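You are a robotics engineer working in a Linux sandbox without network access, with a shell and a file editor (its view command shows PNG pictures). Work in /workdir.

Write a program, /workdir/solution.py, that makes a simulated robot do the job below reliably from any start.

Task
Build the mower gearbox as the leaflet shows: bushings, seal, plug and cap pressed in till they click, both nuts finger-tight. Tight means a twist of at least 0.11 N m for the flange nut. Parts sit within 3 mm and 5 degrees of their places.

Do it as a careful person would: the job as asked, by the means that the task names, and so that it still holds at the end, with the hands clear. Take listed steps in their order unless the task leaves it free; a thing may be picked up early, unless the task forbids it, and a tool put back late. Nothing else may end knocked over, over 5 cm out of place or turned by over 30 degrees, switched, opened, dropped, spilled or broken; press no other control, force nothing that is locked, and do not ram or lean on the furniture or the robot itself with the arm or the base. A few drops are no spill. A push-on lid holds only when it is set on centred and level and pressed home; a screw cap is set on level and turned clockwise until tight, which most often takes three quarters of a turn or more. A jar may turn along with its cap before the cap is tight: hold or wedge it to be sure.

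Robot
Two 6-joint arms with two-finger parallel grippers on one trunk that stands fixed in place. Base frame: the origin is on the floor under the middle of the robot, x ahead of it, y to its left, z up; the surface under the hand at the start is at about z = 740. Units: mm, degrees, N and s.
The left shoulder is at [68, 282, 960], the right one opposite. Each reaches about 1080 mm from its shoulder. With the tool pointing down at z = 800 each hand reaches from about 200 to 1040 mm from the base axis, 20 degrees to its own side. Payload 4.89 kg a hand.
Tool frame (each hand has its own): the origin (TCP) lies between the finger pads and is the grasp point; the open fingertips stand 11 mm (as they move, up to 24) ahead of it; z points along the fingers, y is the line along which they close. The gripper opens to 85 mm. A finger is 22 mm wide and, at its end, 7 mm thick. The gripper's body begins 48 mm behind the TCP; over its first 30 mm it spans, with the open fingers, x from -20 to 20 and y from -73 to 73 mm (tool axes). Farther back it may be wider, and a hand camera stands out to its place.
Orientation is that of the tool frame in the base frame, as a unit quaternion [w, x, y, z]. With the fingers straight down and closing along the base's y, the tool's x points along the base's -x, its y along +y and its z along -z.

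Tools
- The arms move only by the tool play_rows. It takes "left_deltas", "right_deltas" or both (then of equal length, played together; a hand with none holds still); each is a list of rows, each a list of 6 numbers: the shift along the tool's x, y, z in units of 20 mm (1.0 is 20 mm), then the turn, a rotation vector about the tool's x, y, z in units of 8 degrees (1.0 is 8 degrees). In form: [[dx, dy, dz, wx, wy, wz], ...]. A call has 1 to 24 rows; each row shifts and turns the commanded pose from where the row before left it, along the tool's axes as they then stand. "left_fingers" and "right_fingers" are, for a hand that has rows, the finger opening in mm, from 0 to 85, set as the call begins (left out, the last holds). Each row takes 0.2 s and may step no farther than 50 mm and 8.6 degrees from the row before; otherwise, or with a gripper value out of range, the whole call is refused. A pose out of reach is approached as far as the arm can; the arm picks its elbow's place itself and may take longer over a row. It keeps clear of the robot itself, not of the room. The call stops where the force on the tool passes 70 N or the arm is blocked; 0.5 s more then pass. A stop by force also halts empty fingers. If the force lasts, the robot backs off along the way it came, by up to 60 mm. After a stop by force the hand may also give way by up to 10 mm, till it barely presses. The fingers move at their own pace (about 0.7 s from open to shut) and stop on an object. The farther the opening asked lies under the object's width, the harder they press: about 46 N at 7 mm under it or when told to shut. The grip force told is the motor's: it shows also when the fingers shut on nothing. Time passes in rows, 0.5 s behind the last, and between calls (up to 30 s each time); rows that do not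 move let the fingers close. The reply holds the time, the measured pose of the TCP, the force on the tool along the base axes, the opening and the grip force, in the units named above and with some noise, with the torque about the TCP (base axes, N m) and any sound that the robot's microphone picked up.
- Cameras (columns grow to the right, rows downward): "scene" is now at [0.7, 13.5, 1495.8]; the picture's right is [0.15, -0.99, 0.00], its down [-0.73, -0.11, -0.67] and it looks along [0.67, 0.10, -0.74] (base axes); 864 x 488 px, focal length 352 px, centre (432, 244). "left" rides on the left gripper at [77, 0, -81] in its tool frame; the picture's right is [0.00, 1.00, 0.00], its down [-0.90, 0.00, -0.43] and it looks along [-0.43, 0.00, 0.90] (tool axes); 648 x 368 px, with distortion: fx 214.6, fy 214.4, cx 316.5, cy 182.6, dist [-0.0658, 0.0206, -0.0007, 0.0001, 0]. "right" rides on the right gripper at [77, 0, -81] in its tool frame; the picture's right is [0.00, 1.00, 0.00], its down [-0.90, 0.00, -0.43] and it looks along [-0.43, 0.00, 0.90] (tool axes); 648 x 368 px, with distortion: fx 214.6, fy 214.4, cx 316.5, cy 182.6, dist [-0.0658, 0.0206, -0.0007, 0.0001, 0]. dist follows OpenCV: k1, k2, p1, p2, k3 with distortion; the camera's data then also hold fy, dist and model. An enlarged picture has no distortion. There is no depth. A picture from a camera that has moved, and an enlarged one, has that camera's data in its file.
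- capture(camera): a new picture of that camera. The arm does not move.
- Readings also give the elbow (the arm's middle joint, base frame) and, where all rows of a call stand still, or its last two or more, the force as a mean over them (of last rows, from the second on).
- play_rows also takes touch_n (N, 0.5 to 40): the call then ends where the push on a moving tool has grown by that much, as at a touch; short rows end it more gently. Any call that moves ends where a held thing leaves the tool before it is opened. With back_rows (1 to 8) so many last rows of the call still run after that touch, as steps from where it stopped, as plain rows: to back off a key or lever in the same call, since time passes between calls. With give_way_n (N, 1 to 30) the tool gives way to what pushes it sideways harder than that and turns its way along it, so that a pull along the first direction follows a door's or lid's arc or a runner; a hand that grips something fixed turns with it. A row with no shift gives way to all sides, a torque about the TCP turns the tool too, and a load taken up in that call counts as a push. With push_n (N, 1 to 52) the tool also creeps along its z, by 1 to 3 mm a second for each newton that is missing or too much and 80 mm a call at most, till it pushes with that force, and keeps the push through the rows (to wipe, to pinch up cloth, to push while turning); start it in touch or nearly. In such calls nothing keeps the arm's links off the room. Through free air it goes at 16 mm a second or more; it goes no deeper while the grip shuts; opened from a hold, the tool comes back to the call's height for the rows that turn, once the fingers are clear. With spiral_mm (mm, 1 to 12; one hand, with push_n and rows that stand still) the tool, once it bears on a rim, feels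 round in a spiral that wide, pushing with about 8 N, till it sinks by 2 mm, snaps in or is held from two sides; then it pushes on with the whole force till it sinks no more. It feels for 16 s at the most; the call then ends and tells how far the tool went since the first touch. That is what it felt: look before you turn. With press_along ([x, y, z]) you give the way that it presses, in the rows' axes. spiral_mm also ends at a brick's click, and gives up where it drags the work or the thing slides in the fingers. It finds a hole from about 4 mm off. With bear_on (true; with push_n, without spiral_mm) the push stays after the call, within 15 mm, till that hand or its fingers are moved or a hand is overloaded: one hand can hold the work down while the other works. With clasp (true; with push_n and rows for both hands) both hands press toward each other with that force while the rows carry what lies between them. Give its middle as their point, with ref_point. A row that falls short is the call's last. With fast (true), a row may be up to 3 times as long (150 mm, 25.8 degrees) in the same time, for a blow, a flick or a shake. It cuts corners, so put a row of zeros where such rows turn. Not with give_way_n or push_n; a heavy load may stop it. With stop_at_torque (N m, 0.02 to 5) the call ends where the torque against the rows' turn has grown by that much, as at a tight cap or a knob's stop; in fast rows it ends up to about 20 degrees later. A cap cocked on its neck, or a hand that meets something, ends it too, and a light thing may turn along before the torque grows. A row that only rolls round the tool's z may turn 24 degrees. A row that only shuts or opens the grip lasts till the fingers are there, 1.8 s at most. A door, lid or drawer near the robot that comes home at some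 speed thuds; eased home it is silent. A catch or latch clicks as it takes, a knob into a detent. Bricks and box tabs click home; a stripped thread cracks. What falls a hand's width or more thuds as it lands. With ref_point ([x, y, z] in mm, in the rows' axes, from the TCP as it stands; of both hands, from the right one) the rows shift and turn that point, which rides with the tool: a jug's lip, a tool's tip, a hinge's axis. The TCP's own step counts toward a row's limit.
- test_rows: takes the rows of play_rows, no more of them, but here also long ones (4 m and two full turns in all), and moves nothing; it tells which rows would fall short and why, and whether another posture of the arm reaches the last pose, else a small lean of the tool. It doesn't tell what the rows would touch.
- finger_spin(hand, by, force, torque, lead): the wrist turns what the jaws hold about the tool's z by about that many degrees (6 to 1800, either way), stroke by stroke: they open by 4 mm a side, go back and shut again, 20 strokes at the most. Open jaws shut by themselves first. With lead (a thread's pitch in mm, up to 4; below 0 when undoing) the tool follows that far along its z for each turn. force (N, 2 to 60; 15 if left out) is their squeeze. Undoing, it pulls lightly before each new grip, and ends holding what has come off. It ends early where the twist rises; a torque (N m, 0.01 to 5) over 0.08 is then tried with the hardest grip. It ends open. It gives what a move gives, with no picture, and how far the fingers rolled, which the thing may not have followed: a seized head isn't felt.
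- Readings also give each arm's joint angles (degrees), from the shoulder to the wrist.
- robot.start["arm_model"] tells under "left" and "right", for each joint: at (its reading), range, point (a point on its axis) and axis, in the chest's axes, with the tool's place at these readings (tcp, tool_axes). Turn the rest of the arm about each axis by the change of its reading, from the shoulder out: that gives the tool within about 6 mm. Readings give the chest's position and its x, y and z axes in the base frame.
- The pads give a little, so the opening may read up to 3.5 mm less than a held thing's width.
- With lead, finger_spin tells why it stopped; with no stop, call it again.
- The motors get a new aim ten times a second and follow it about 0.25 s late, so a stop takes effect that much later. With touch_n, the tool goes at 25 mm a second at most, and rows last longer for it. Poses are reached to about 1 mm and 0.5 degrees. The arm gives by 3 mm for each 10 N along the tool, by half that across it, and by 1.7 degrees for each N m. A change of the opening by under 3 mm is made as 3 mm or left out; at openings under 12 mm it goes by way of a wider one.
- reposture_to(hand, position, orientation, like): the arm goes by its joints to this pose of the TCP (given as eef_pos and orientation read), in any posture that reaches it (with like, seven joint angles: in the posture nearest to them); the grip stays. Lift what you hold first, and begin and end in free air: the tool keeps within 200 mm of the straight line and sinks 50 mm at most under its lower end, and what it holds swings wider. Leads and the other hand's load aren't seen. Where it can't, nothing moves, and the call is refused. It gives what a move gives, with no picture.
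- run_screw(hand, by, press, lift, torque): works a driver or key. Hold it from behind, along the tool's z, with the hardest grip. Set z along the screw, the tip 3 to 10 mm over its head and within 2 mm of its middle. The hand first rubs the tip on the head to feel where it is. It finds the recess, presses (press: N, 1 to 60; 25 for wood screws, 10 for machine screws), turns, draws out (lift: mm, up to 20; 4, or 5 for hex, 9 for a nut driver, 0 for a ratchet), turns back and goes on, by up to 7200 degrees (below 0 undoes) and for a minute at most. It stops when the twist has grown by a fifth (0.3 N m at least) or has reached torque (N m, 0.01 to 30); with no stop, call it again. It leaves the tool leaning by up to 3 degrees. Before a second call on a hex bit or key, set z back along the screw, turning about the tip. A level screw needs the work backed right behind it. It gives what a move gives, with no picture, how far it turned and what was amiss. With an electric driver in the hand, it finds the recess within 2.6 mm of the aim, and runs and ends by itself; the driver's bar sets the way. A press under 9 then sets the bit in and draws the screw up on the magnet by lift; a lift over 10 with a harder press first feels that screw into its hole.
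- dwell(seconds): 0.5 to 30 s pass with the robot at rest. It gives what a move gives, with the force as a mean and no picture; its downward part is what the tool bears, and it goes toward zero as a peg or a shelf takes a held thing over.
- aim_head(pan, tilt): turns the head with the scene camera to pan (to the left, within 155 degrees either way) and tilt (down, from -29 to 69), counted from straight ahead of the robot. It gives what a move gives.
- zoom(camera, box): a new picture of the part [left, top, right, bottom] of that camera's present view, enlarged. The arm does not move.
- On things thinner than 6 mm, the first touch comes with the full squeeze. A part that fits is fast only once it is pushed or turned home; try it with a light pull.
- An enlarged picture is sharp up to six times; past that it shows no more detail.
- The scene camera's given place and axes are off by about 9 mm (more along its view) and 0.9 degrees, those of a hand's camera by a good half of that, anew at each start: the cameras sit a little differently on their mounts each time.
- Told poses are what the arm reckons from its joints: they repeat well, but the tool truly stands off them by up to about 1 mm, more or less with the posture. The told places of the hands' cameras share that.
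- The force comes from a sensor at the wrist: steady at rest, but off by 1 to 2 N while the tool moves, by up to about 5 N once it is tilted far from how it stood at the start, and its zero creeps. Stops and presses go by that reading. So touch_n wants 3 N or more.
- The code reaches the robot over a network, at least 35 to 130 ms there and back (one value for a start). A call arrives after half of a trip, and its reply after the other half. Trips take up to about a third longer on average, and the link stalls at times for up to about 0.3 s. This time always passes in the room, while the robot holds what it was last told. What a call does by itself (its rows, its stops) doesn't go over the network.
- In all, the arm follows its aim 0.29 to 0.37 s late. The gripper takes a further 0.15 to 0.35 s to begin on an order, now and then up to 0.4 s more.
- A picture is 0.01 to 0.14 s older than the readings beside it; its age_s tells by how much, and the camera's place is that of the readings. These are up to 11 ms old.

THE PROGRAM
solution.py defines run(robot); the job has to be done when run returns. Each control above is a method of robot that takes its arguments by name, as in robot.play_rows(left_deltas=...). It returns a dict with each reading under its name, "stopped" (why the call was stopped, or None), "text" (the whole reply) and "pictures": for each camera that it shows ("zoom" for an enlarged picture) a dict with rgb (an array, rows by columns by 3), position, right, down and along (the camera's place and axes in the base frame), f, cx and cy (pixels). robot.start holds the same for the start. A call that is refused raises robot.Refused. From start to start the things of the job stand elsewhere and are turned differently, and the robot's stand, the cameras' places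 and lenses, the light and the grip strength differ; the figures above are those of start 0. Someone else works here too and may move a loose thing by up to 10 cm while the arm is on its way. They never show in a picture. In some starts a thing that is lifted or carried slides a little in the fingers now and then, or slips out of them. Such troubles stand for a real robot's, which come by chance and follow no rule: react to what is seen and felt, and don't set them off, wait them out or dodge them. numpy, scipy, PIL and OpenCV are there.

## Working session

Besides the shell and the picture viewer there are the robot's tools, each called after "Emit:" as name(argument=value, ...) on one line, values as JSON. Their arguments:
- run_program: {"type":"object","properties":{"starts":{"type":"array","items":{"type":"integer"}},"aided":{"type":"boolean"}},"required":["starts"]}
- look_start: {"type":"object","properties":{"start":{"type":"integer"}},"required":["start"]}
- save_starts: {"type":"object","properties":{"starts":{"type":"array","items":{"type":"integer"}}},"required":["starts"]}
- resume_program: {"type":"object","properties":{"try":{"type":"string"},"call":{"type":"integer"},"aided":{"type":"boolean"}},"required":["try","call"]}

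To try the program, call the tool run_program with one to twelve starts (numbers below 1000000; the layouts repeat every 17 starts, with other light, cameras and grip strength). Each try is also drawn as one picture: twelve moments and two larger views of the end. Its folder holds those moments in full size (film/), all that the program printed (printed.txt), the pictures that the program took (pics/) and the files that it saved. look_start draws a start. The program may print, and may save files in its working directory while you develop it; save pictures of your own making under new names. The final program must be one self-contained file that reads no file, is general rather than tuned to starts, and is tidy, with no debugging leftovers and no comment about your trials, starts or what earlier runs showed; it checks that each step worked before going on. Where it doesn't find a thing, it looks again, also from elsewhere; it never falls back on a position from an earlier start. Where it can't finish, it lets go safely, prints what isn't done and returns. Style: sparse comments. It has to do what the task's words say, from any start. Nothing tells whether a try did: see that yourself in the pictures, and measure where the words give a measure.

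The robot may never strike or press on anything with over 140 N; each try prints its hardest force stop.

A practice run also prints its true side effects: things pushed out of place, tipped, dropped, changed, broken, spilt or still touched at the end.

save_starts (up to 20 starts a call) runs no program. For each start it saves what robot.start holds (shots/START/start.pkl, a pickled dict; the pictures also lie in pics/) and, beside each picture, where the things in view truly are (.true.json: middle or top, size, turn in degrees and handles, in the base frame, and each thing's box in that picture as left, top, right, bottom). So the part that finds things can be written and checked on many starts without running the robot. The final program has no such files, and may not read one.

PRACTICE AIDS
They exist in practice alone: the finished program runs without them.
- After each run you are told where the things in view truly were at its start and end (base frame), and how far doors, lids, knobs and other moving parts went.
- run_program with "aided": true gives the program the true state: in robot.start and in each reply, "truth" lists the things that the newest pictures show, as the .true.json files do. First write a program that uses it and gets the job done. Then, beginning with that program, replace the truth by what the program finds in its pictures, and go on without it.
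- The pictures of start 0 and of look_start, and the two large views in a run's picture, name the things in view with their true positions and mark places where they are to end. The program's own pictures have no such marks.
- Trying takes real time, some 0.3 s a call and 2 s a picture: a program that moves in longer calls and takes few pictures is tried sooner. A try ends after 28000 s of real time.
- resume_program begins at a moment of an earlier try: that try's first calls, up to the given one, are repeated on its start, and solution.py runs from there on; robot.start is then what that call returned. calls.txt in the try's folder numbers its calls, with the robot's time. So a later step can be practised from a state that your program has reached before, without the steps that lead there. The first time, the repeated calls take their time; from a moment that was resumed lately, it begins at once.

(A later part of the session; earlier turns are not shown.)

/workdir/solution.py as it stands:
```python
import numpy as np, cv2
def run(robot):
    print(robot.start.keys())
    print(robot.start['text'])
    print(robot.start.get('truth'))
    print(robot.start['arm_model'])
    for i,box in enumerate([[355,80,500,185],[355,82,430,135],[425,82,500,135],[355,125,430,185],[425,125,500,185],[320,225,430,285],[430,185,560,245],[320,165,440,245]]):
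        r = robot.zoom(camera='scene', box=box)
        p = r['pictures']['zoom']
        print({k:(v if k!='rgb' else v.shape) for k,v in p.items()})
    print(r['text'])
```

View /workdir/runs/001_start0/film.png

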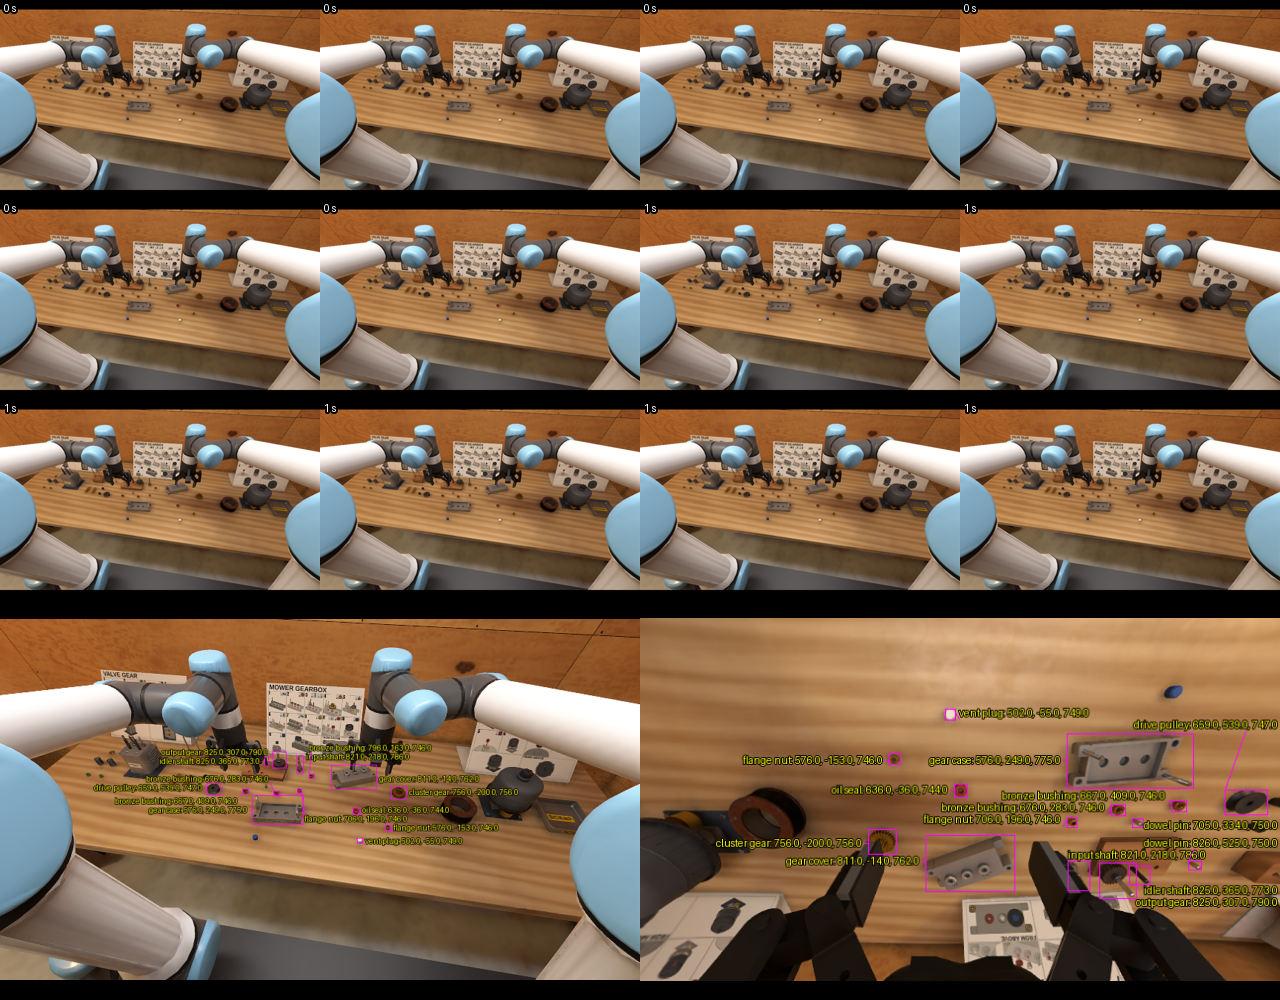

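```bash
mkdir -p /workdir/dev; cd /workdir; cat > dev/lib0.py <<'EOF'
import numpy as np, cv2, time, pickle
from scipy.spatial.transform import Rotation as Rot

DOWN = np.diag([-1.0, 1.0, -1.0])
def rz(a): return Rot.from_euler('z', a, degrees=True).as_matrix()
def down(yaw, pitch=0.0): return rz(yaw) @ DOWN @ Rot.from_euler('y', pitch, degrees=True).as_matrix()
def qmat(q): return Rot.from_quat([q[1], q[2], q[3], q[0]]).as_matrix()

class Bot:
    def __init__(s, robot):
        s.r = robot; s.last = robot.start; s.log=[]
    def call(s, name, **k):
        t=time.time()
        r = getattr(s.r, name)(**k)
        if 'left_eef_pos' in r: s.last = r
        s.dt=time.time()-t
        return r
    def pose(s, h):
        return np.array(s.last[h+'_eef_pos'], float), qmat(s.last[h+'_orientation'])
    def rows(s, p0, R0, p1, R1, step=45.0, turn=8.0):
        rv = Rot.from_matrix(R0.T @ R1).as_rotvec(degrees=True)
        n = int(max(1, np.ceil(np.linalg.norm(p1-p0)/step), np.ceil(np.linalg.norm(rv)/turn)))
        out=[]; R=R0; dR=Rot.from_rotvec(rv/n, degrees=True).as_matrix()
        for i in range(n):
            out.append([*(R.T@(p1-p0)/n/20), *(rv/n/8)]); R=R@dR
        return [[float(x) for x in r] for r in out]
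    def goto(s, h, p, R=None, fingers=None, step=45.0, still=0, **k):
        p0,R0 = s.pose(h)
        rows = s.rows(p0,R0,np.array(p,float),R0 if R is None else R, step)+[[0.0]*6]*still
        while rows:
            a={h+'_deltas':rows[:24]}; rows=rows[24:]
            if fingers is not None: a[h+'_fingers']=fingers
            r=s.call('play_rows', **a, **k)
            if r['stopped']: break
        return r
    def show(s,h,tag=''):
        r=s.last
        p,R=s.pose(h)
        print(tag,'t',r['time'],p,np.round(Rot.from_matrix(R@DOWN.T).as_euler('xyz',degrees=True),2),'F',r[h+'_ft_force'],'M',r[h+'_moment'],'w',r[h+'_gripper_width'],r[h+'_grip_force'],'stop',r['stopped'],'dt %.1f'%s.dt, list(r.get('pictures',{}).keys()))
    def zoom_at(s,h,X,mag=6.0):
        p,R=s.pose(h)
        c=p+R@np.array([77,0,-81.]); A=R@np.array([-0.4314,0,0.9021]); Rr=R[:,1]; D=np.cross(A,Rr)
        d=np.array(X)-c; x=d@Rr/(d@A); y=d@D/(d@A); r2=x*x+y*y; k=1-0.0658*r2+0.0206*r2*r2
        u=316.5+214.6*x*k; v=182.6+214.4*y*k
        w=324/mag; hh=184/mag
        u=np.clip(u,w,648-w); v=np.clip(v,hh,368-hh)
        return s.call('zoom',camera=h,box=[float(u-w),float(v-hh),float(u+w),float(v+hh)])
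EOF
cat dev/lib0.py > solution.py; cat >> solution.py <<'EOF'
def run(robot):
    b=Bot(robot)
    import os; print(os.getcwd(), os.listdir('.'))
    h='left'
    r=b.goto(h,[576,249,880],down(0)); b.show(h); print(r['text']); print(r.keys())
    r=b.goto(h,[576,249,880],down(0)); b.show(h)
    r=b.call('dwell',seconds=1); b.show(h); print(r['text'])
    r=b.call('capture',camera=h); print(r.keys(), r['text'], b.dt)
    r=b.zoom_at(h,[576,249,760],2.5); print(r.keys(), r['text'], b.dt, {k:(v if k!='rgb' else v.shape) for k,v in r['pictures']['zoom'].items()})
    for X in ([576,249,750],[576,180,760],[576,320,760]):
        b.zoom_at(h,X,6)
    for X,z in (([676,283,746],810),([706,196,746],810),([705,334,750],810),([659,539,747],810),([480,312,746],810),([821,218,786],880),([825,307,790],880),([825,365,775],880)):
        b.goto(h,[*b.pose(h)[0][:2],890]); b.goto(h,[X[0]-20,X[1],890]); 
        b.goto(h,[X[0]-20,X[1],z]); b.show(h)
        b.zoom_at(h,X,6 if z<850 else 3)
    b.goto(h,[600,350,1000])
    h='right'
    for X,z in (([636,-36,744],810),([502,-55,749],810),([756,-200,756],830),([811,-14,770],880)):
        b.goto(h,[*b.pose(h)[0][:2],890]); b.goto(h,[X[0]-20,X[1],890]); 
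        b.goto(h,[X[0]-20,X[1],z]); b.show(h)
        b.zoom_at(h,X,6 if z<820 else 4 if z<850 else 2.2)
EOF
```

```text
(no output)
```

Emit:
run_program(starts=[0], aided=true)

```text
start 0: the program ran to its end; ended at 52 s after 57 calls; force stops 0; side effects: none; picture: runs/003_start0/film.png
truly, at the start (base frame, mm): gear case middle [576.0, 249.0, 775.0], turned -85.0 degrees; input shaft middle [821.0, 218.0, 786.0], turned -161.0 degrees; idler shaft middle [825.0, 365.0, 773.0], turned -90.0 degrees; cluster gear middle [756.0, -200.0, 756.0], turned 165.0 degrees; output gear middle [825.0, 307.0, 790.0], turned -90.0 degrees; dowel pin middle [826.0, 525.0, 750.0], turned 39.0 degrees; dowel pin middle [705.0, 334.0, 750.0], turned -40.0 degrees; gear cover middle [811.0, -14.0, 762.0], turned 115.0 degrees; drive pulley middle [659.0, 539.0, 747.0], turned -35.0 degrees; bronze bushing middle [676.0, 283.0, 746.0], turned 116.0 degrees; bronze bushing middle [796.0, 163.0, 746.0], turned -30.0 degrees; bronze bushing middle [667.0, 409.0, 746.0], turned -155.0 degrees; flange nut middle [706.0, 196.0, 746.0], turned -11.0 degrees; flange nut middle [576.0, -153.0, 746.0], turned 65.0 degrees; oil seal middle [636.0, -36.0, 744.0], turned -114.0 degrees; vent plug middle [502.0, -55.0, 749.0], turned 111.0 degrees
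truly, at the end (base frame, mm): gear case middle [576.0, 249.0, 775.0], turned -85.0 degrees; input shaft middle [821.0, 218.0, 786.0], turned -161.0 degrees; idler shaft middle [825.0, 365.0, 773.0], turned -90.0 degrees; cluster gear middle [756.0, -200.0, 756.0], turned 165.0 degrees; output gear middle [825.0, 307.0, 790.0], turned -90.0 degrees; dowel pin middle [705.0, 334.0, 750.0], turned -40.0 degrees; gear cover middle [811.0, -14.0, 762.0], turned 115.0 degrees; drive pulley middle [659.0, 539.0, 747.0], turned -35.0 degrees; bronze bushing middle [676.0, 283.0, 746.0], turned 116.0 degrees; bronze bushing middle [796.0, 163.0, 746.0], turned -30.0 degrees; bronze bushing middle [667.0, 409.0, 746.0], turned -155.0 degrees; flange nut middle [706.0, 196.0, 746.0], turned -11.0 degrees; flange nut middle [576.0, -153.0, 746.0], turned 65.0 degrees; oil seal middle [636.0, -36.0, 744.0], turned -114.0 degrees; vent plug middle [502.0, -55.0, 749.0], turned 111.0 degrees; push cap middle [463.0, 301.0, 746.0], turned -110.0 degrees
9, 0.38, -0.09]
left_moment: [-0.04, 0.01, 0.01]
left_gripper_width: 85.1
left_grip_force: 0.0
left_joint angles: [4.0, 16.5, 0.0, 112.3, 128.8, 90.0, 4.0]
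left_elbow: [180.0, 403.9, 1367.0]
right_eef_pos: [558.0, -49.9, 1023.7]
right_orientation: [0.0, 0.0, 1.0, 0.0]
right_ft_force: [0.1, 0.0, 0.4]
right_mean force: [-0.06, 0.13, 0.02]
right_moment: [0.0, 0.01, -0.01]
right_gripper_width: 85.1
right_grip_force: 0.2
right_joint angles: [24.1, 17.4, 0.0, 87.4, 104.8, 90.0, 24.2]
right_elbow: [173.0, -362.0, 1366.0]
chest position: [0.1, -0.0, 960.0]
chest axes: [[1.0, 0.0, 0.0], [0.0, 1.0, 0.0], [0.0, 0.0, 1.0]]
head pan, tilt: [8.9, 47.7]
dict_keys(['stopped', 'text', 'taken', 'truth', 'pictures']) taken 1.0638456344604492
dict_keys(['stopped', 'text', '2.42 times; it has an f, cx and cy of its own', 'truth', 'pictures']) 2.42 times; it has an f, cx and cy of its own 0.759796142578125 {'position': array([500. , 249.6, 961.5]), 'right': array([ 1.6e-03,  1.0e+00, -8.0e-04]), 'down': array([ 0.9021, -0.0012,  0.4315]), 'along': array([ 0.4315, -0.0014, -0.9021]), 'f': 520.2, 'cx': 324.2, 'cy': 228.1, 'age_s': 0.041, 'rgb': (372, 648, 3)}
 t 7.4 [656.4 282.9 809.9] [0. 0. 0.] F [0.6, 0.3, 0.3] M [-0.04, 0.08, 0.01] w 85.1 0.1 stop None dt 2.3 []
 t 11.0 [685.8 195.7 809.9] [0.   0.11 0.  ] F [0.4, 0.1, 0.1] M [-0.01, 0.04, 0.02] w 85.1 0.1 stop None dt 2.1 []
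 t 14.8 [685.  334.  810.4] [0. 0. 0.] F [-0.2, -0.2, 0.4] M [0.02, -0.02, 0.01] w 85.1 0.0 stop None dt 1.9 []
 t 18.8 [639.2 538.8 809.5] [0. 0. 0.] F [-0.3, 0.4, -0.1] M [-0.05, -0.06, 0.02] w 85.1 0.0 stop None dt 3.1 []
 t 23.2 [460.3 311.4 810.3] [0.   0.11 0.  ] F [0.6, -0.4, 0.5] M [0.04, 0.07, 0.02] w 85.1 0.0 stop None dt 2.4 []
 t 27.6 [800.7 217.8 880.4] [0. 0. 0.] F [0.1, -0.1, 0.3] M [0.02, 0.01, 0.01] w 85.1 0.0 stop None dt 1.7 []
 t 30.6 [804.9 307.4 879.7] [0. 0. 0.] F [-0.2, 0.1, 0.5] M [-0.02, -0.03, 0.01] w 85.1 0.0 stop None dt 2.1 []
 t 33.6 [804.2 364.6 880.2] [0. 0. 0.] F [0.0, -0.3, 0.5] M [0.05, 0.01, 0.02] w 85.1 0.0 stop None dt 2.2 []
 t 39.0 [616.8 -36.5 809.6] [0. 0. 0.] F [0.1, -0.4, 0.4] M [0.05, 0.02, 0.0] w 85.1 0.1 stop None dt 1.8 []
 t 42.8 [482.6 -54.7 809.8] [0.   0.11 0.  ] F [-0.2, -0.1, 0.3] M [0.01, -0.03, 0.01] w 85.1 0.1 stop None dt 1.9 []
 t 47.3 [ 735.6 -199.5  830.5] [0. 0. 0.] F [0.1, -0.3, 0.4] M [0.05, 0.02, 0.0] w 85.1 0.0 stop None dt 2.6 []
 t 51.9 [790.7 -14.  880.3] [0. 0. 0.] F [0.3, 0.2, 0.2] M [-0.03, 0.03, 0.0] w 85.1 0.1 stop None dt 1.4 []
```

```bash
cd /workdir; cat runs/002*/printed.txt; ls runs/002*/pics; cat runs/002*/calls.txt | head -20
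```

```text
cat: 'runs/002*/printed.txt': No such file or directory
ls: cannot access 'runs/002*/pics': No such file or directory
cat: 'runs/002*/calls.txt': No such file or directory
```

```bash
cd /workdir; head -50 runs/003*/printed.txt; ls runs/003*/pics; cat runs/003*/calls.txt | head -20
cat > dev/mos.py <<'EOF'
import sys, cv2, numpy as np
def mos(files, out, cols=3, w=648):
    ims=[]
    for f in files:
        i=cv2.imread(f); i=cv2.resize(i,(w,int(w*372/648)),interpolation=cv2.INTER_AREA)
        cv2.putText(i,f.split('/')[-1][:-4],(4,16),0,0.5,(0,255,255),1); ims.append(i)
    while len(ims)%cols: ims.append(np.zeros_like(ims[0]))
    cv2.imwrite(out,np.vstack([np.hstack(ims[k:k+cols]) for k in range(0,len(ims),cols)]))
if __name__=='__main__':
    mos(sys.argv[4:],sys.argv[1],int(sys.argv[2]),int(sys.argv[3]))
EOF
cd runs/003*/pics; L=($(ls *.png | tail -n +4)); python3 /workdir/dev/mos.py /tmp/m0.png 3 648 ${L[@]:0:9};  python3 /workdir/dev/mos.py /tmp/m1.png 3 648 ${L[@]:9:9}
```

```text
/workdir/runs/003_start0 ['.link', 'solution.py', 'printed.txt', 'pics']
 t 1.5 [575.6 249.  880. ] [0.11 0.11 0.  ] F [0.3, 0.4, -0.6] M [-0.06, 0.03, 0.01] w 85.1 0.1 stop None dt 2.6 []
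time: 1.5
left_eef_pos: [575.6, 249.0, 880.0]
left_orientation: [-0.001, 0.0, 1.0, 0.001]
left_ft_force: [0.3, 0.4, -0.6]
left_moment: [-0.06, 0.03, 0.01]
left_gripper_width: 85.1
left_grip_force: 0.1
left_joint angles: [4.1, 16.6, 0.0, 112.1, 128.6, 90.1, 4.1]
left_elbow: [180.0, 403.9, 1367.0]
right_eef_pos: [558.1, -50.1, 1023.7]
right_orientation: [0.0, 0.001, 1.0, 0.0]
right_ft_force: [-0.2, 0.0, 0.1]
right_moment: [0.0, -0.03, -0.01]
right_gripper_width: 85.1
right_grip_force: 0.0
right_joint angles: [24.1, 17.4, 0.0, 87.4, 104.8, 90.0, 24.2]
right_elbow: [173.0, -362.0, 1366.0]
left joints allow a turn about the tool's z of: [180.0, -170.0]
chest position: [0.2, -0.0, 960.0]
chest axes: [[1.0, -0.0001, 0.0], [0.0001, 1.0, 0.0], [0.0, 0.0, 1.0]]
head pan, tilt: [8.9, 47.7]
dict_keys(['stopped', 'text', 'time', 'left_eef_pos', 'left_orientation', 'left_ft_force', 'left_moment', 'left_gripper_width', 'left_grip_force', 'left_joint angles', 'left_elbow', 'right_eef_pos', 'right_orientation', 'right_ft_force', 'right_moment', 'right_gripper_width', 'right_grip_force', 'right_joint angles', 'right_elbow', "left joints allow a turn about the tool's z of", 'chest position', 'chest axes', 'head pan, tilt', 'truth', 'pictures'])
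 t 2.4 [575.6 249.1 879.9] [0. 0. 0.] F [0.0, 0.4, -0.3] M [-0.04, 0.0, 0.0] w 85.1 0.1 stop None dt 1.5 []
 t 4.0 [575.6 249.1 879.9] [0. 0. 0.] F [0.1, 0.3, 0.1] M [-0.04, 0.01, 0.01] w 85.1 0.0 stop None dt 2.6 []
time: 4.0
left_eef_pos: [575.6, 249.1, 879.9]
left_orientation: [0.0, 0.0, 1.0, 0.0]
left_ft_force: [0.1, 0.3, 0.1]
left_mean force: [0.09, 0.38, -0.09]
left_moment: [-0.04, 0.01, 0.01]
left_gripper_width: 85.1
left_grip_force: 0.0
left_joint angles: [4.0, 16.5, 0.0, 112.3, 128.8, 90.0, 4.0]
left_elbow: [180.0, 403.9, 1367.0]
right_eef_pos: [558.0, -49.9, 1023.7]
right_orientation: [0.0, 0.0, 1.0, 0.0]
right_ft_force: [0.1, 0.0, 0.4]
right_mean force: [-0.06, 0.13, 0.02]
right_moment: [0.0, 0.01, -0.01]
right_gripper_width: 85.1
right_grip_force: 0.2
right_joint angles: [24.1, 17.4, 0.0, 87.4, 104.8, 90.0, 24.2]
right_elbow: [173.0, -362.0, 1366.0]
chest position: [0.1, -0.0, 960.0]
chest axes: [[1.0, 0.0, 0.0], [0.0, 1.0, 0.0], [0.0, 0.0, 1.0]]
head pan, tilt: [8.9, 47.7]
dict_keys(['stopped', 'text', 'taken', 'truth', 'pictures']) taken 1.0638456344604492
dict_keys(['stopped', 'text', '2.42 times; it has an f, cx and cy of its own', 'truth', 'pictures']) 2.42 times; it has an f, cx and cy of its own 0.759796142578125 {'position': array([500. , 249.6, 961.5]), 'right': array([ 1.6e-03,  1.0e+00, -8.0e-04]), 'down': array([ 0.9021, -0.0012,  0.4315]), 'along': array([ 0.4315, -0.0014, -0.9021]), 'f': 520.2, 'cx': 324.2, 'cy': 228.1, 'age_s': 0.041, 'rgb': (372, 648, 3)}
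000_left.json
000_left.png
000_right.json
000_right.png
000_scene.json
000_scene.png
004_left.json
004_left.png
005_zoom.json
005_zoom.png
006_zoom.json
006_zoom.png
007_zoom.json
007_zoom.png
008_zoom.json
008_zoom.png
013_zoom.json
013_zoom.png
018_zoom.json
018_zoom.png
022_zoom.json
022_zoom.png
027_zoom.json
027_zoom.png
032_zoom.json
032_zoom.png
036_zoom.json
036_zoom.png
041_zoom.json
041_zoom.png
046_zoom.json
046_zoom.png
052_zoom.json
052_zoom.png
056_zoom.json
056_zoom.png
061_zoom.json
061_zoom.png
066_zoom.json
066_zoom.png
1 1.5 s play_rows
2 2.4 s play_rows
3 4.0 s dwell
4 4.0 s capture
5 4.1 s zoom
6 4.2 s zoom
7 4.2 s zoom
8 4.3 s zoom
9 5.2 s play_rows
10 6.3 s play_rows
11 7.4 s play_rows
12 7.5 s zoom
13 8.6 s play_rows
14 9.9 s play_rows
15 11.0 s play_rows
16 11.1 s zoom
17 12.2 s play_rows
18 13.7 s play_rows
19 14.8 s play_rows
20 14.9 s zoom
```

View /tmp/m0.png

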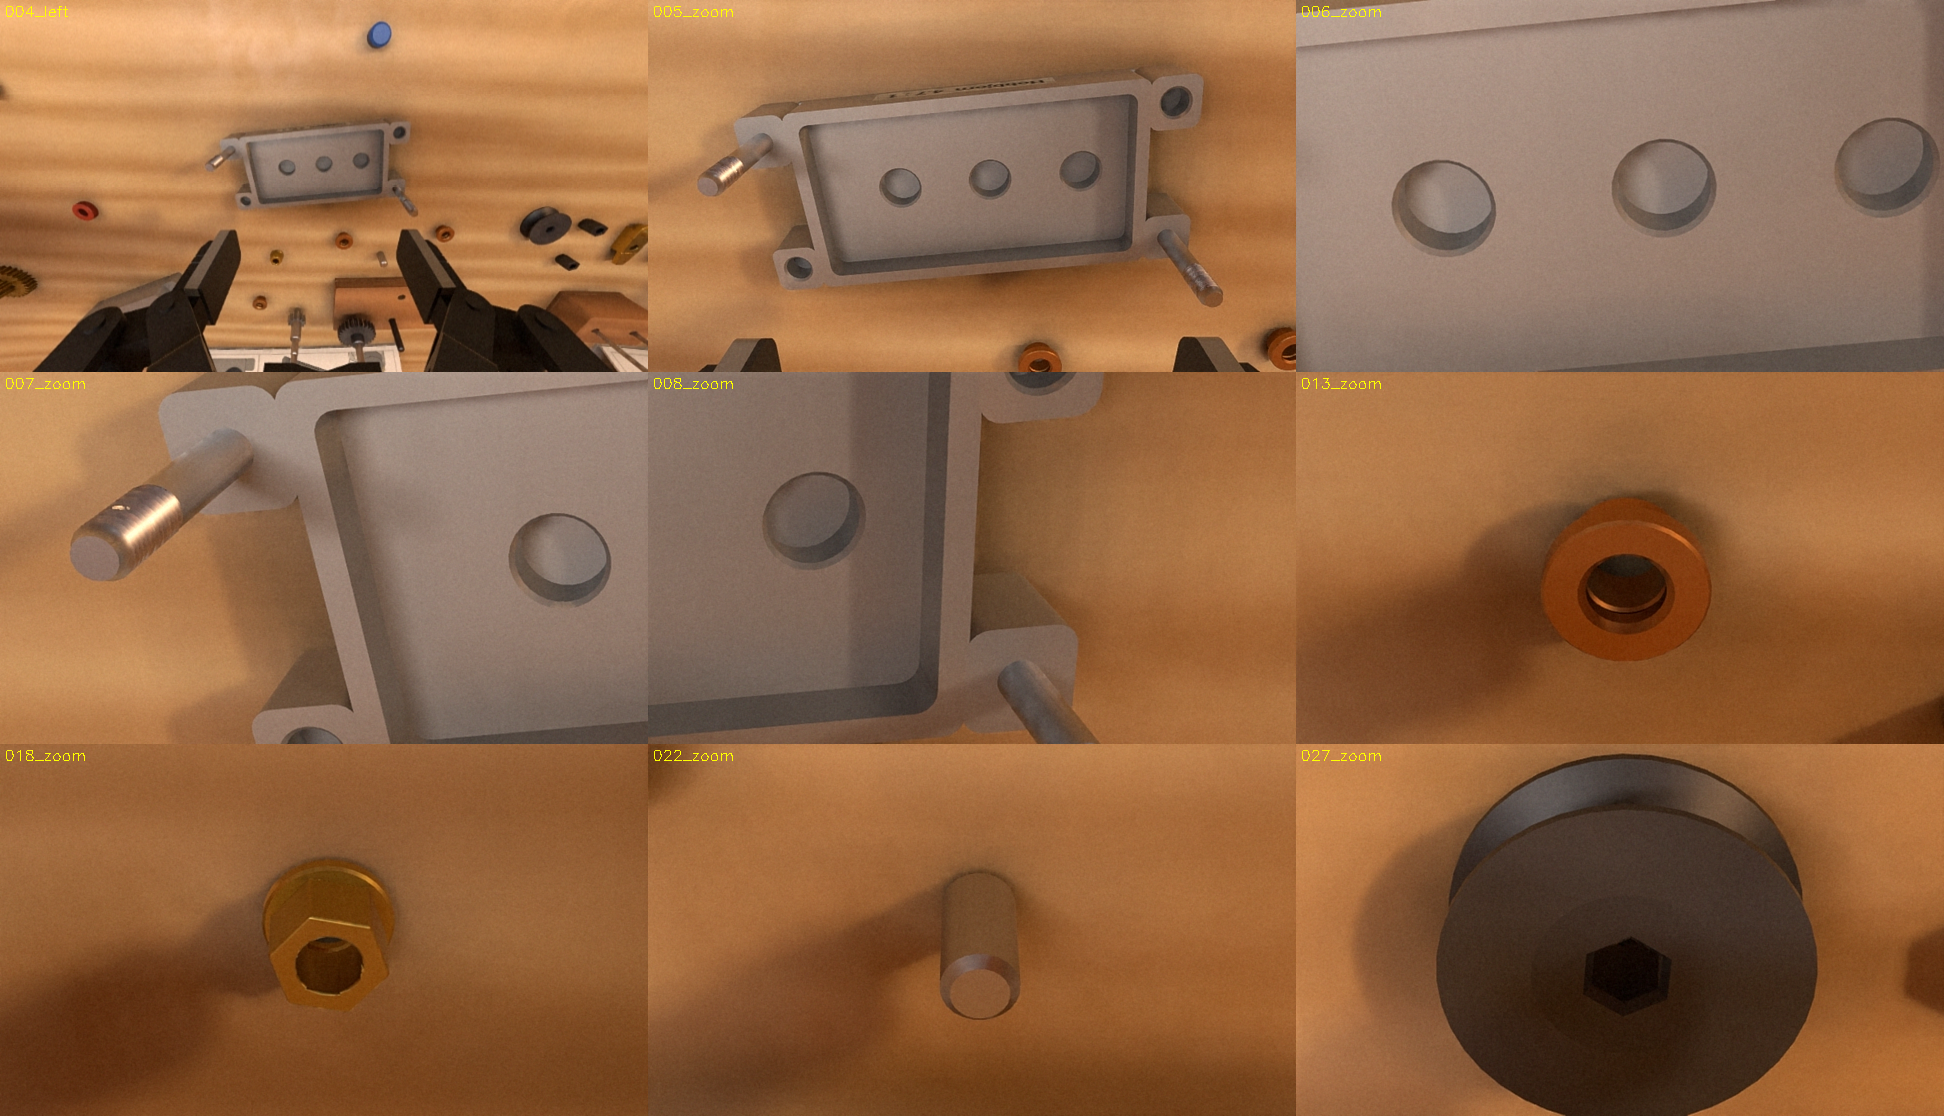

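View /tmp/m1.png

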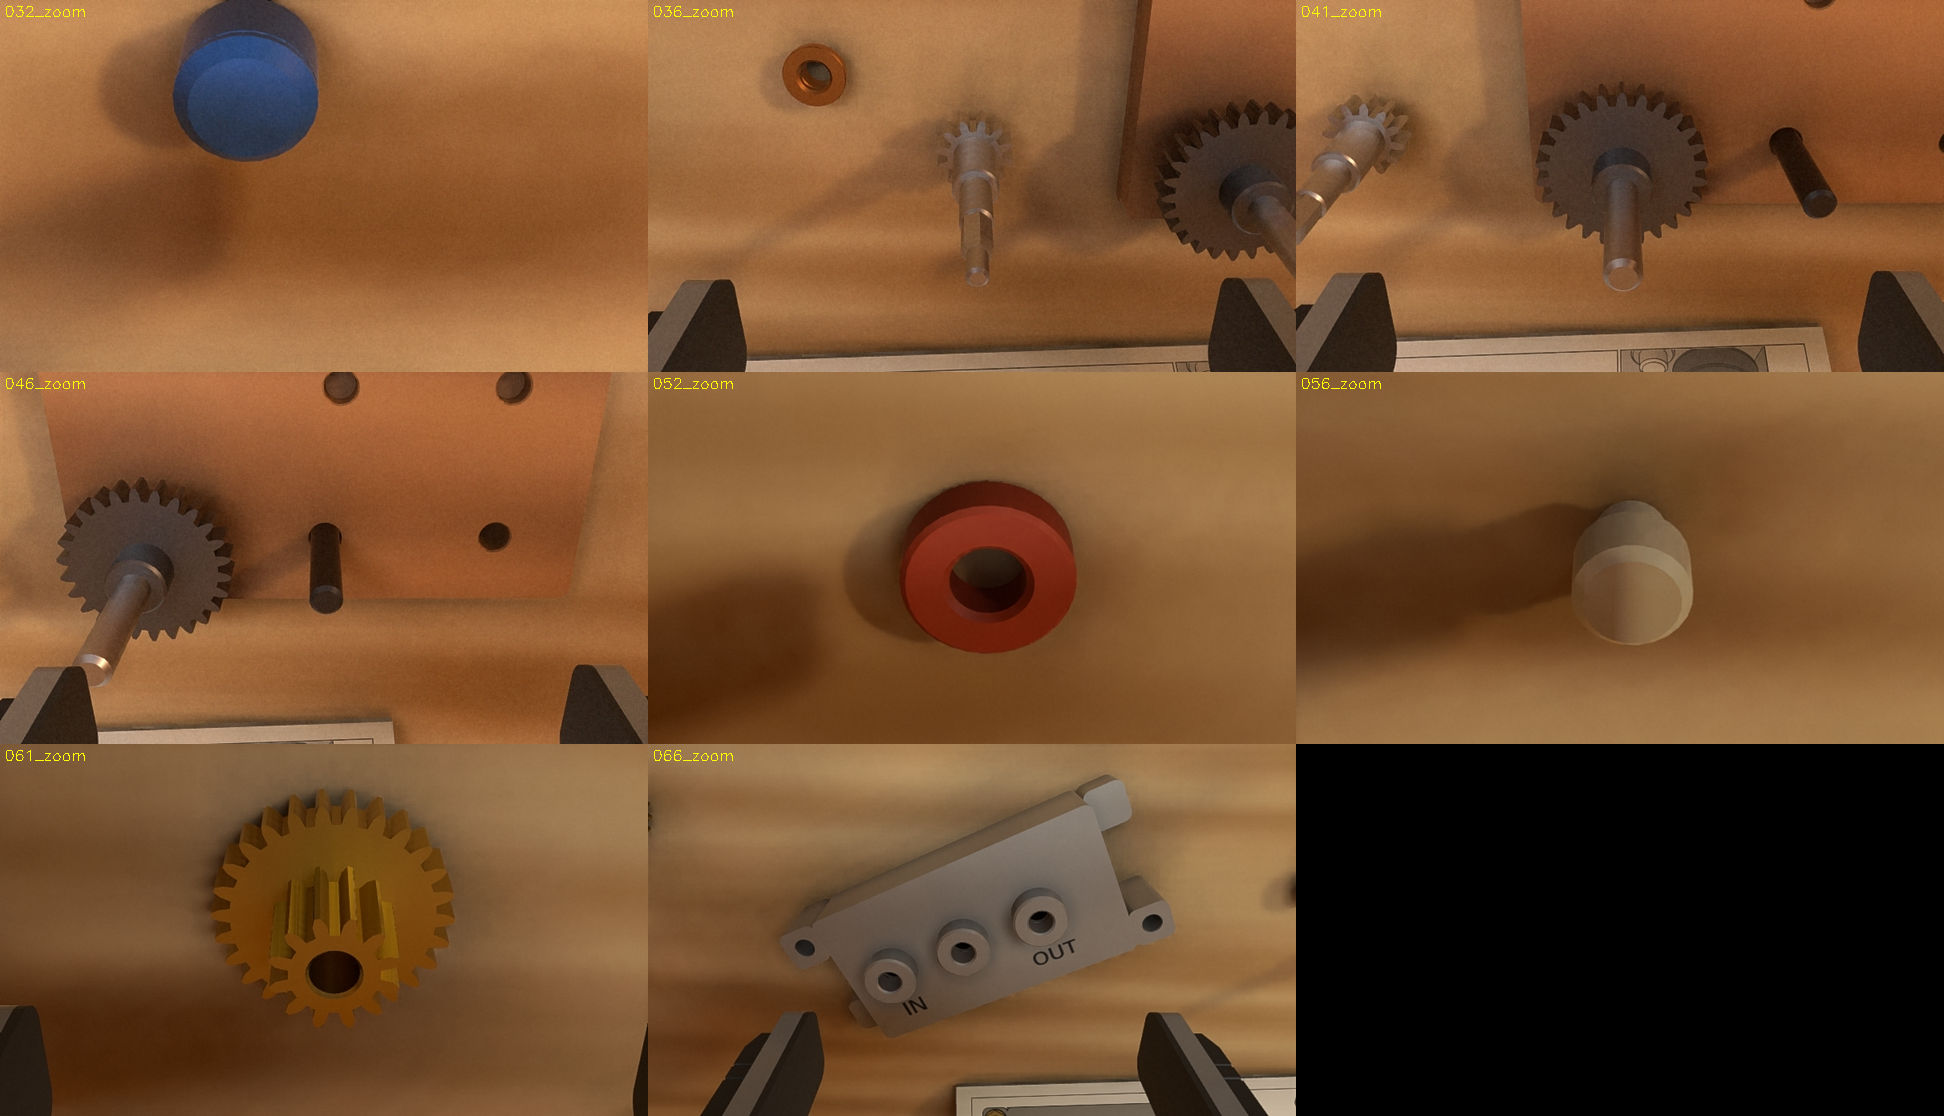

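```bash
cd /workdir; cat dev/lib0.py > solution.py; cat >> solution.py <<'EOF'
def run(robot):
    b=Bot(robot)
    T={t['name']:t for t in robot.start['truth']}
    C=np.array(T['gear case']['centre']); C[2]=755
    h='left'
    b.goto('right',[550,-400,1050])
    b.goto(h,[C[0],C[1],900],down(0)); b.show(h)
    def rel(d,w=(0,0,0),still=0):
        p,R=b.pose(h)
        b.call('play_rows',left_deltas=[[*map(float,R.T@np.array(d)/20),*[x/8 for x in w]]]+[[0.0]*6]*still); b.show(h,str(d)+str(w))
    for i in range(2): rel([0,0,0])
    for i in range(5): rel([0.3,0,0])
    for i in range(5): rel([-0.3,0,0])
    for i in range(3): rel([0,0.3,0])
    for i in range(3): rel([0,-0.3,0])
    for i in range(2): rel([1,0,0])
    for i in range(2): rel([-1,0,0])
    for i in range(2): rel([0,0,-5])
    for i in range(2): rel([0,0,5])
    for i in range(3): rel([0,0,0],(0,0,0.3))
    for i in range(3): rel([0,0,0],(0,0.2,0))
    r=robot.test_rows(left_deltas=[[-20,0,0,0,0,0]]); print(r)
    views=[]
    for yaw,pitch,dist,off in [(0,0,170,77),(0,0,170,0),(0,0,260,0),(60,0,170,40),(120,0,170,40),(-60,0,170,40),(-120,0,170,40),(0,-35,150,0),(0,30,170,0),(90,-35,190,0)]:
        R=down(yaw,pitch)
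        p=C-R@np.array([off,0,dist-40])
        p[2]=max(p[2],855)
        b.goto(h,p,R,still=2); b.show(h,'view')
        yw=np.radians(T['gear case']['yaw']); u=np.array([np.cos(yw),np.sin(yw),0])
        for X,m in ((C,2.2),(C+u*55,4.5),(C-u*55,4.5)):
            r=b.zoom_at(h,X,m); views.append((b.pose(h),r['pictures']['zoom']))
    pickle.dump(views,open('views.pkl','wb'))
EOF
```

```text
(no output)
```

Emit:
run_program(starts=[5,7], aided=true)

```text
start 5: the program ran to its end; ended at 67 s after 76 calls; force stops 0; side effects: none; picture: runs/004_start5/film.png
truly, at the start (base frame, mm): gear case middle [695.0, 50.0, 775.0], turned -90.0 degrees; input shaft middle [657.0, 339.0, 786.0], turned -38.0 degrees; idler shaft middle [825.0, 265.0, 773.0], turned -90.0 degrees; cluster gear middle [616.0, -88.0, 756.0], turned -162.0 degrees; output gear middle [781.0, 129.0, 784.0], turned 178.0 degrees; dowel pin middle [817.0, 394.0, 750.0], turned 171.0 degrees; dowel pin middle [674.0, 168.0, 750.0], turned -67.0 degrees; gear cover middle [503.0, 14.0, 762.0], turned -79.0 degrees; drive pulley middle [573.0, 177.0, 747.0], turned 168.0 degrees; bronze bushing middle [876.0, 96.0, 746.0], turned 54.0 degrees; bronze bushing middle [780.0, 18.0, 746.0], turned -168.0 degrees; bronze bushing middle [544.0, 387.0, 746.0], turned -39.0 degrees; flange nut middle [615.0, 82.0, 746.0], turned 50.0 degrees; flange nut middle [790.0, -163.0, 746.0], turned 18.0 degrees; oil seal middle [760.0, -315.0, 744.0], turned 148.0 degrees; vent plug middle [463.0, -219.0, 749.0], turned -122.0 degrees
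truly, at the end (base frame, mm): gear case middle [695.0, 50.0, 775.0], turned -90.0 degrees; input shaft middle [657.0, 339.0, 786.0], turned -38.0 degrees; idler shaft middle [825.0, 265.0, 773.0], turned -90.0 degrees; cluster gear middle [616.0, -88.0, 756.0], turned -162.0 degrees; output gear middle [781.0, 129.0, 784.0], turned 178.0 degrees; dowel pin middle [817.0, 394.0, 750.0], turned 171.0 degrees; dowel pin middle [674.0, 168.0, 750.0], turned -67.0 degrees; gear cover middle [503.0, 14.0, 762.0], turned -79.0 degrees; drive pulley middle [573.0, 177.0, 747.0], turned 168.0 degrees; bronze bushing middle [876.0, 96.0, 746.0], turned 54.0 degrees; bronze bushing middle [780.0, 18.0, 746.0], turned -168.0 degrees; bronze bushing middle [544.0, 387.0, 746.0], turned -39.0 degrees; flange nut middle [615.0, 82.0, 746.0], turned 50.0 degrees; flange nut middle [790.0, -163.0, 746.0], turned 18.0 degrees; oil seal middle [760.0, -315.0, 744.0], turned 148.0 degrees; vent plug middle [463.0, -219.0, 749.0], turned -122.0 degrees
62.0], 'size': [175.0, 76.0, 45.0], 'yaw': -79.0, 'tilt': 0, 'foot_top_z': [740.0, 785.0]}, {'name': 'drive pulley', 'centre': [573.0, 177.0, 747.0], 'size': [48.0, 48.0, 15.0], 'yaw': 168.0, 'tilt': 0, 'foot_top_z': [740.0, 755.0]}, {'name': 'bronze bushing', 'centre': [876.0, 96.0, 746.0], 'size': [22.0, 22.0, 12.0], 'yaw': 54.0, 'tilt': 0, 'foot_top_z': [740.0, 752.0]}, {'name': 'bronze bushing', 'centre': [780.0, 18.0, 746.0], 'size': [22.0, 22.0, 12.0], 'yaw': -168.0, 'tilt': 0, 'foot_top_z': [740.0, 752.0]}, {'name': 'bronze bushing', 'centre': [544.0, 387.0, 746.0], 'size': [22.0, 22.0, 12.0], 'yaw': -39.0, 'tilt': 0, 'foot_top_z': [740.0, 752.0]}, {'name': 'flange nut', 'centre': [615.0, 82.0, 746.0], 'size': [18.0, 18.0, 12.0],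 'yaw': 50.0, 'tilt': 0, 'foot_top_z': [740.0, 752.0]}, {'name': 'flange nut', 'centre': [790.0, -163.0, 746.0], 'size': [18.0, 18.0, 12.0], 'yaw': 18.0, 'tilt': 0, 'foot_top_z': [740.0, 752.0]}, {'name': 'oil seal', 'centre': [760.0, -315.0, 744.0], 'size': [24.0, 24.0, 8.0], 'yaw': 148.0, 'tilt': 0, 'foot_top_z': [740.0, 748.0]}, {'name': 'vent plug', 'centre': [463.0, -219.0, 749.0], 'size': [16.0, 16.0, 18.0], 'yaw': -122.0, 'tilt': 0, 'foot_top_z': [740.0, 758.0]}], 'pictures': {}}
view t 37.9 [771.8  51.  885.3] [0.11 0.23 0.  ] F [-0.3, 0.0, 0.1] M [0.0, -0.02, 0.0] w 85.1 0.0 stop None dt 3.1 []
view t 39.9 [695.9  49.6 884.9] [0.11 0.11 0.  ] F [0.2, -0.1, 0.1] M [0.03, 0.03, -0.01] w 85.1 0.1 stop None dt 2.8 []
view t 42.1 [694.4  49.9 974.7] [0. 0. 0.] F [-0.2, 0.1, 0.1] M [-0.02, -0.01, -0.02] w 85.1 0.0 stop None dt 3.9 []
view t 45.3 [714.7  84.1 885.1] [6.00e-02 1.00e-01 6.01e+01] F [-0.3, 0.0, 0.8] M [0.0, -0.05, 0.0] w 85.1 0.0 stop None dt 5.1 []
view t 48.5 [675.4  84.8 884.8] [-4.1000e-01  3.0000e-02  1.2025e+02] F [0.0, 0.1, 0.3] M [0.02, 0.02, -0.01] w 85.1 0.1 stop None dt 4.4 []
view t 51.8 [683.7  71.7 884.9] [  0.18   0.27 157.04] F [-0.5, 0.0, 0.2] M [-0.01, -0.03, -0.03] w 85.1 0.0 stop None dt 2.2 []
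view t 53.1 [683.7  71.7 884.9] [  0.18   0.27 157.04] F [-0.4, -0.2, 0.2] M [0.01, -0.03, -0.03] w 85.1 0.1 stop None dt 1.8 []
view t 58.7 [632.6  50.7 855.6] [ -0.04 -34.8    0.13] F [1.0, -0.6, 0.8] M [0.08, 0.2, 0.07] w 85.1 0.2 stop None dt 7.9 []
view t 62.4 [758.5  50.6 867.6] [-0.13 29.55 -0.03] F [-0.6, 0.0, 0.3] M [0.02, -0.07, -0.03] w 85.1 0.0 stop None dt 6.5 []
view t 66.7 [696.3 -36.5 878.1] [  0.25 -35.08  89.75] F [0.7, 1.3, 0.8] M [-0.15, 0.12, 0.0] w 85.1 0.1 stop None dt 8.5 []

start 7: the program ran to its end; ended at 66 s after 76 calls; force stops 0; side effects: none; picture: runs/004_start7/film.png
truly, at the start (base frame, mm): gear case middle [637.0, 73.0, 775.0], turned -95.0 degrees; input shaft middle [795.0, 498.0, 786.0], turned -50.0 degrees; idler shaft middle [775.0, 315.0, 773.0], turned -90.0 degrees; cluster gear middle [501.0, 56.0, 756.0], turned 168.0 degrees; output gear middle [530.0, 241.0, 784.0], turned 3.0 degrees; dowel pin middle [739.0, 75.0, 750.0], turned -166.0 degrees; dowel pin middle [604.0, 303.0, 750.0], turned 33.0 degrees; gear cover middle [806.0, -241.0, 762.0], turned -174.0 degrees; drive pulley middle [618.0, 453.0, 747.0], turned 128.0 degrees; bronze bushing middle [754.0, 179.0, 746.0], turned -12.0 degrees; bronze bushing middle [764.0, 38.0, 746.0], turned 135.0 degrees; bronze bushing middle [548.0, 152.0, 746.0], turned -175.0 degrees; flange nut middle [621.0, -99.0, 746.0], turned -122.0 degrees; flange nut middle [660.0, -285.0, 746.0], turned -83.0 degrees; oil seal middle [574.0, -71.0, 744.0], turned -106.0 degrees; vent plug middle [843.0, 145.0, 749.0], turned 37.0 degrees
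truly, at the end (base frame, mm): gear case middle [637.0, 73.0, 775.0], turned -95.0 degrees; input shaft middle [795.0, 498.0, 786.0], turned -50.0 degrees; idler shaft middle [775.0, 315.0, 773.0], turned -90.0 degrees; cluster gear middle [501.0, 56.0, 756.0], turned 168.0 degrees; output gear middle [530.0, 241.0, 784.0], turned 3.0 degrees; dowel pin middle [739.0, 75.0, 750.0], turned -166.0 degrees; dowel pin middle [604.0, 303.0, 750.0], turned 33.0 degrees; gear cover middle [806.0, -241.0, 762.0], turned -174.0 degrees; drive pulley middle [618.0, 453.0, 747.0], turned 128.0 degrees; bronze bushing middle [754.0, 179.0, 746.0], turned -12.0 degrees; bronze bushing middle [764.0, 38.0, 746.0], turned 135.0 degrees; bronze bushing middle [548.0, 152.0, 746.0], turned -175.0 degrees; flange nut middle [621.0, -99.0, 746.0], turned -122.0 degrees; flange nut middle [660.0, -285.0, 746.0], turned -83.0 degrees; oil seal middle [574.0, -71.0, 744.0], turned -106.0 degrees; vent plug middle [843.0, 145.0, 749.0], turned 37.0 degrees
], 'yaw': -174.0, 'tilt': 0, 'foot_top_z': [740.0, 785.0]}, {'name': 'drive pulley', 'centre': [618.0, 453.0, 747.0], 'size': [48.0, 48.0, 15.0], 'yaw': 128.0, 'tilt': 0, 'foot_top_z': [740.0, 755.0]}, {'name': 'bronze bushing', 'centre': [754.0, 179.0, 746.0], 'size': [22.0, 22.0, 12.0], 'yaw': -12.0, 'tilt': 0, 'foot_top_z': [740.0, 752.0]}, {'name': 'bronze bushing', 'centre': [764.0, 38.0, 746.0], 'size': [22.0, 22.0, 12.0], 'yaw': 135.0, 'tilt': 0, 'foot_top_z': [740.0, 752.0]}, {'name': 'bronze bushing', 'centre': [548.0, 152.0, 746.0], 'size': [22.0, 22.0, 12.0], 'yaw': -175.0, 'tilt': 0, 'foot_top_z': [740.0, 752.0]}, {'name': 'flange nut', 'centre': [621.0, -99.0, 746.0], 'size': [18.0, 18.0, 12.0], 'yaw': -122.0, 'tilt': 0, 'foot_top_z':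 [740.0, 752.0]}, {'name': 'flange nut', 'centre': [660.0, -285.0, 746.0], 'size': [18.0, 18.0, 12.0], 'yaw': -83.0, 'tilt': 0, 'foot_top_z': [740.0, 752.0]}, {'name': 'oil seal', 'centre': [574.0, -71.0, 744.0], 'size': [24.0, 24.0, 8.0], 'yaw': -106.0, 'tilt': 0, 'foot_top_z': [740.0, 748.0]}, {'name': 'vent plug', 'centre': [843.0, 145.0, 749.0], 'size': [16.0, 16.0, 18.0], 'yaw': 37.0, 'tilt': 0, 'foot_top_z': [740.0, 758.0]}], 'pictures': {}}
view t 37.4 [714.3  73.5 885.1] [0.23 0.23 0.12] F [0.1, 0.1, 0.1] M [-0.01, 0.01, -0.01] w 85.3 0.0 stop None dt 3.0 []
view t 39.4 [636.4  72.6 885. ] [-0.34 -0.11  0.11] F [0.4, 0.3, 0.0] M [-0.02, 0.06, 0.01] w 85.3 0.0 stop None dt 2.7 []
view t 41.6 [637.1  72.5 974.9] [ 0.23  0.12 -0.34] F [-0.3, 0.1, -1.5] M [0.0, -0.05, 0.0] w 85.3 0.0 stop None dt 3.5 []
view t 44.7 [657.4 107.9 885.4] [ 0.  0. 60.] F [0.2, -0.3, -0.4] M [0.04, 0.01, 0.02] w 85.3 0.0 stop None dt 5.5 []
view t 47.8 [616.3 107.9 884.9] [-1.000e-01 -6.000e-02  1.201e+02] F [0.2, 0.1, -0.8] M [-0.01, 0.03, -0.01] w 85.3 0.1 stop None dt 4.4 []
view t 51.1 [625.5  95.  885.2] [ 3.6000e-01 -4.0000e-02  1.5727e+02] F [-0.1, 0.2, -0.7] M [-0.03, -0.04, 0.01] w 85.3 0.0 stop None dt 1.9 []
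view t 52.6 [626.6  95.4 885.1] [ 3.6000e-01 -4.0000e-02  1.5727e+02] F [0.2, 0.1, -0.1] M [-0.02, 0.02, 0.0] w 85.3 0.1 stop None dt 1.7 []
view t 58.3 [573.1  73.1 855.1] [ -0.17 -35.27   0.54] F [1.3, 0.1, 0.1] M [0.02, 0.14, -0.02] w 85.3 0.1 stop None dt 8.0 []
view t 61.6 [702.3  72.  867.4] [ 0.19 30.27 -0.19] F [-1.4, 1.2, -0.5] M [-0.13, -0.18, 0.1] w 85.3 0.0 stop None dt 6.0 []
view t 66.0 [637.1 -12.3 877.8] [ -0.25 -34.97  89.99] F [-0.8, 0.6, -0.5] M [-0.05, -0.07, -0.02] w 85.3 0.0 stop None dt 8.2 []
```

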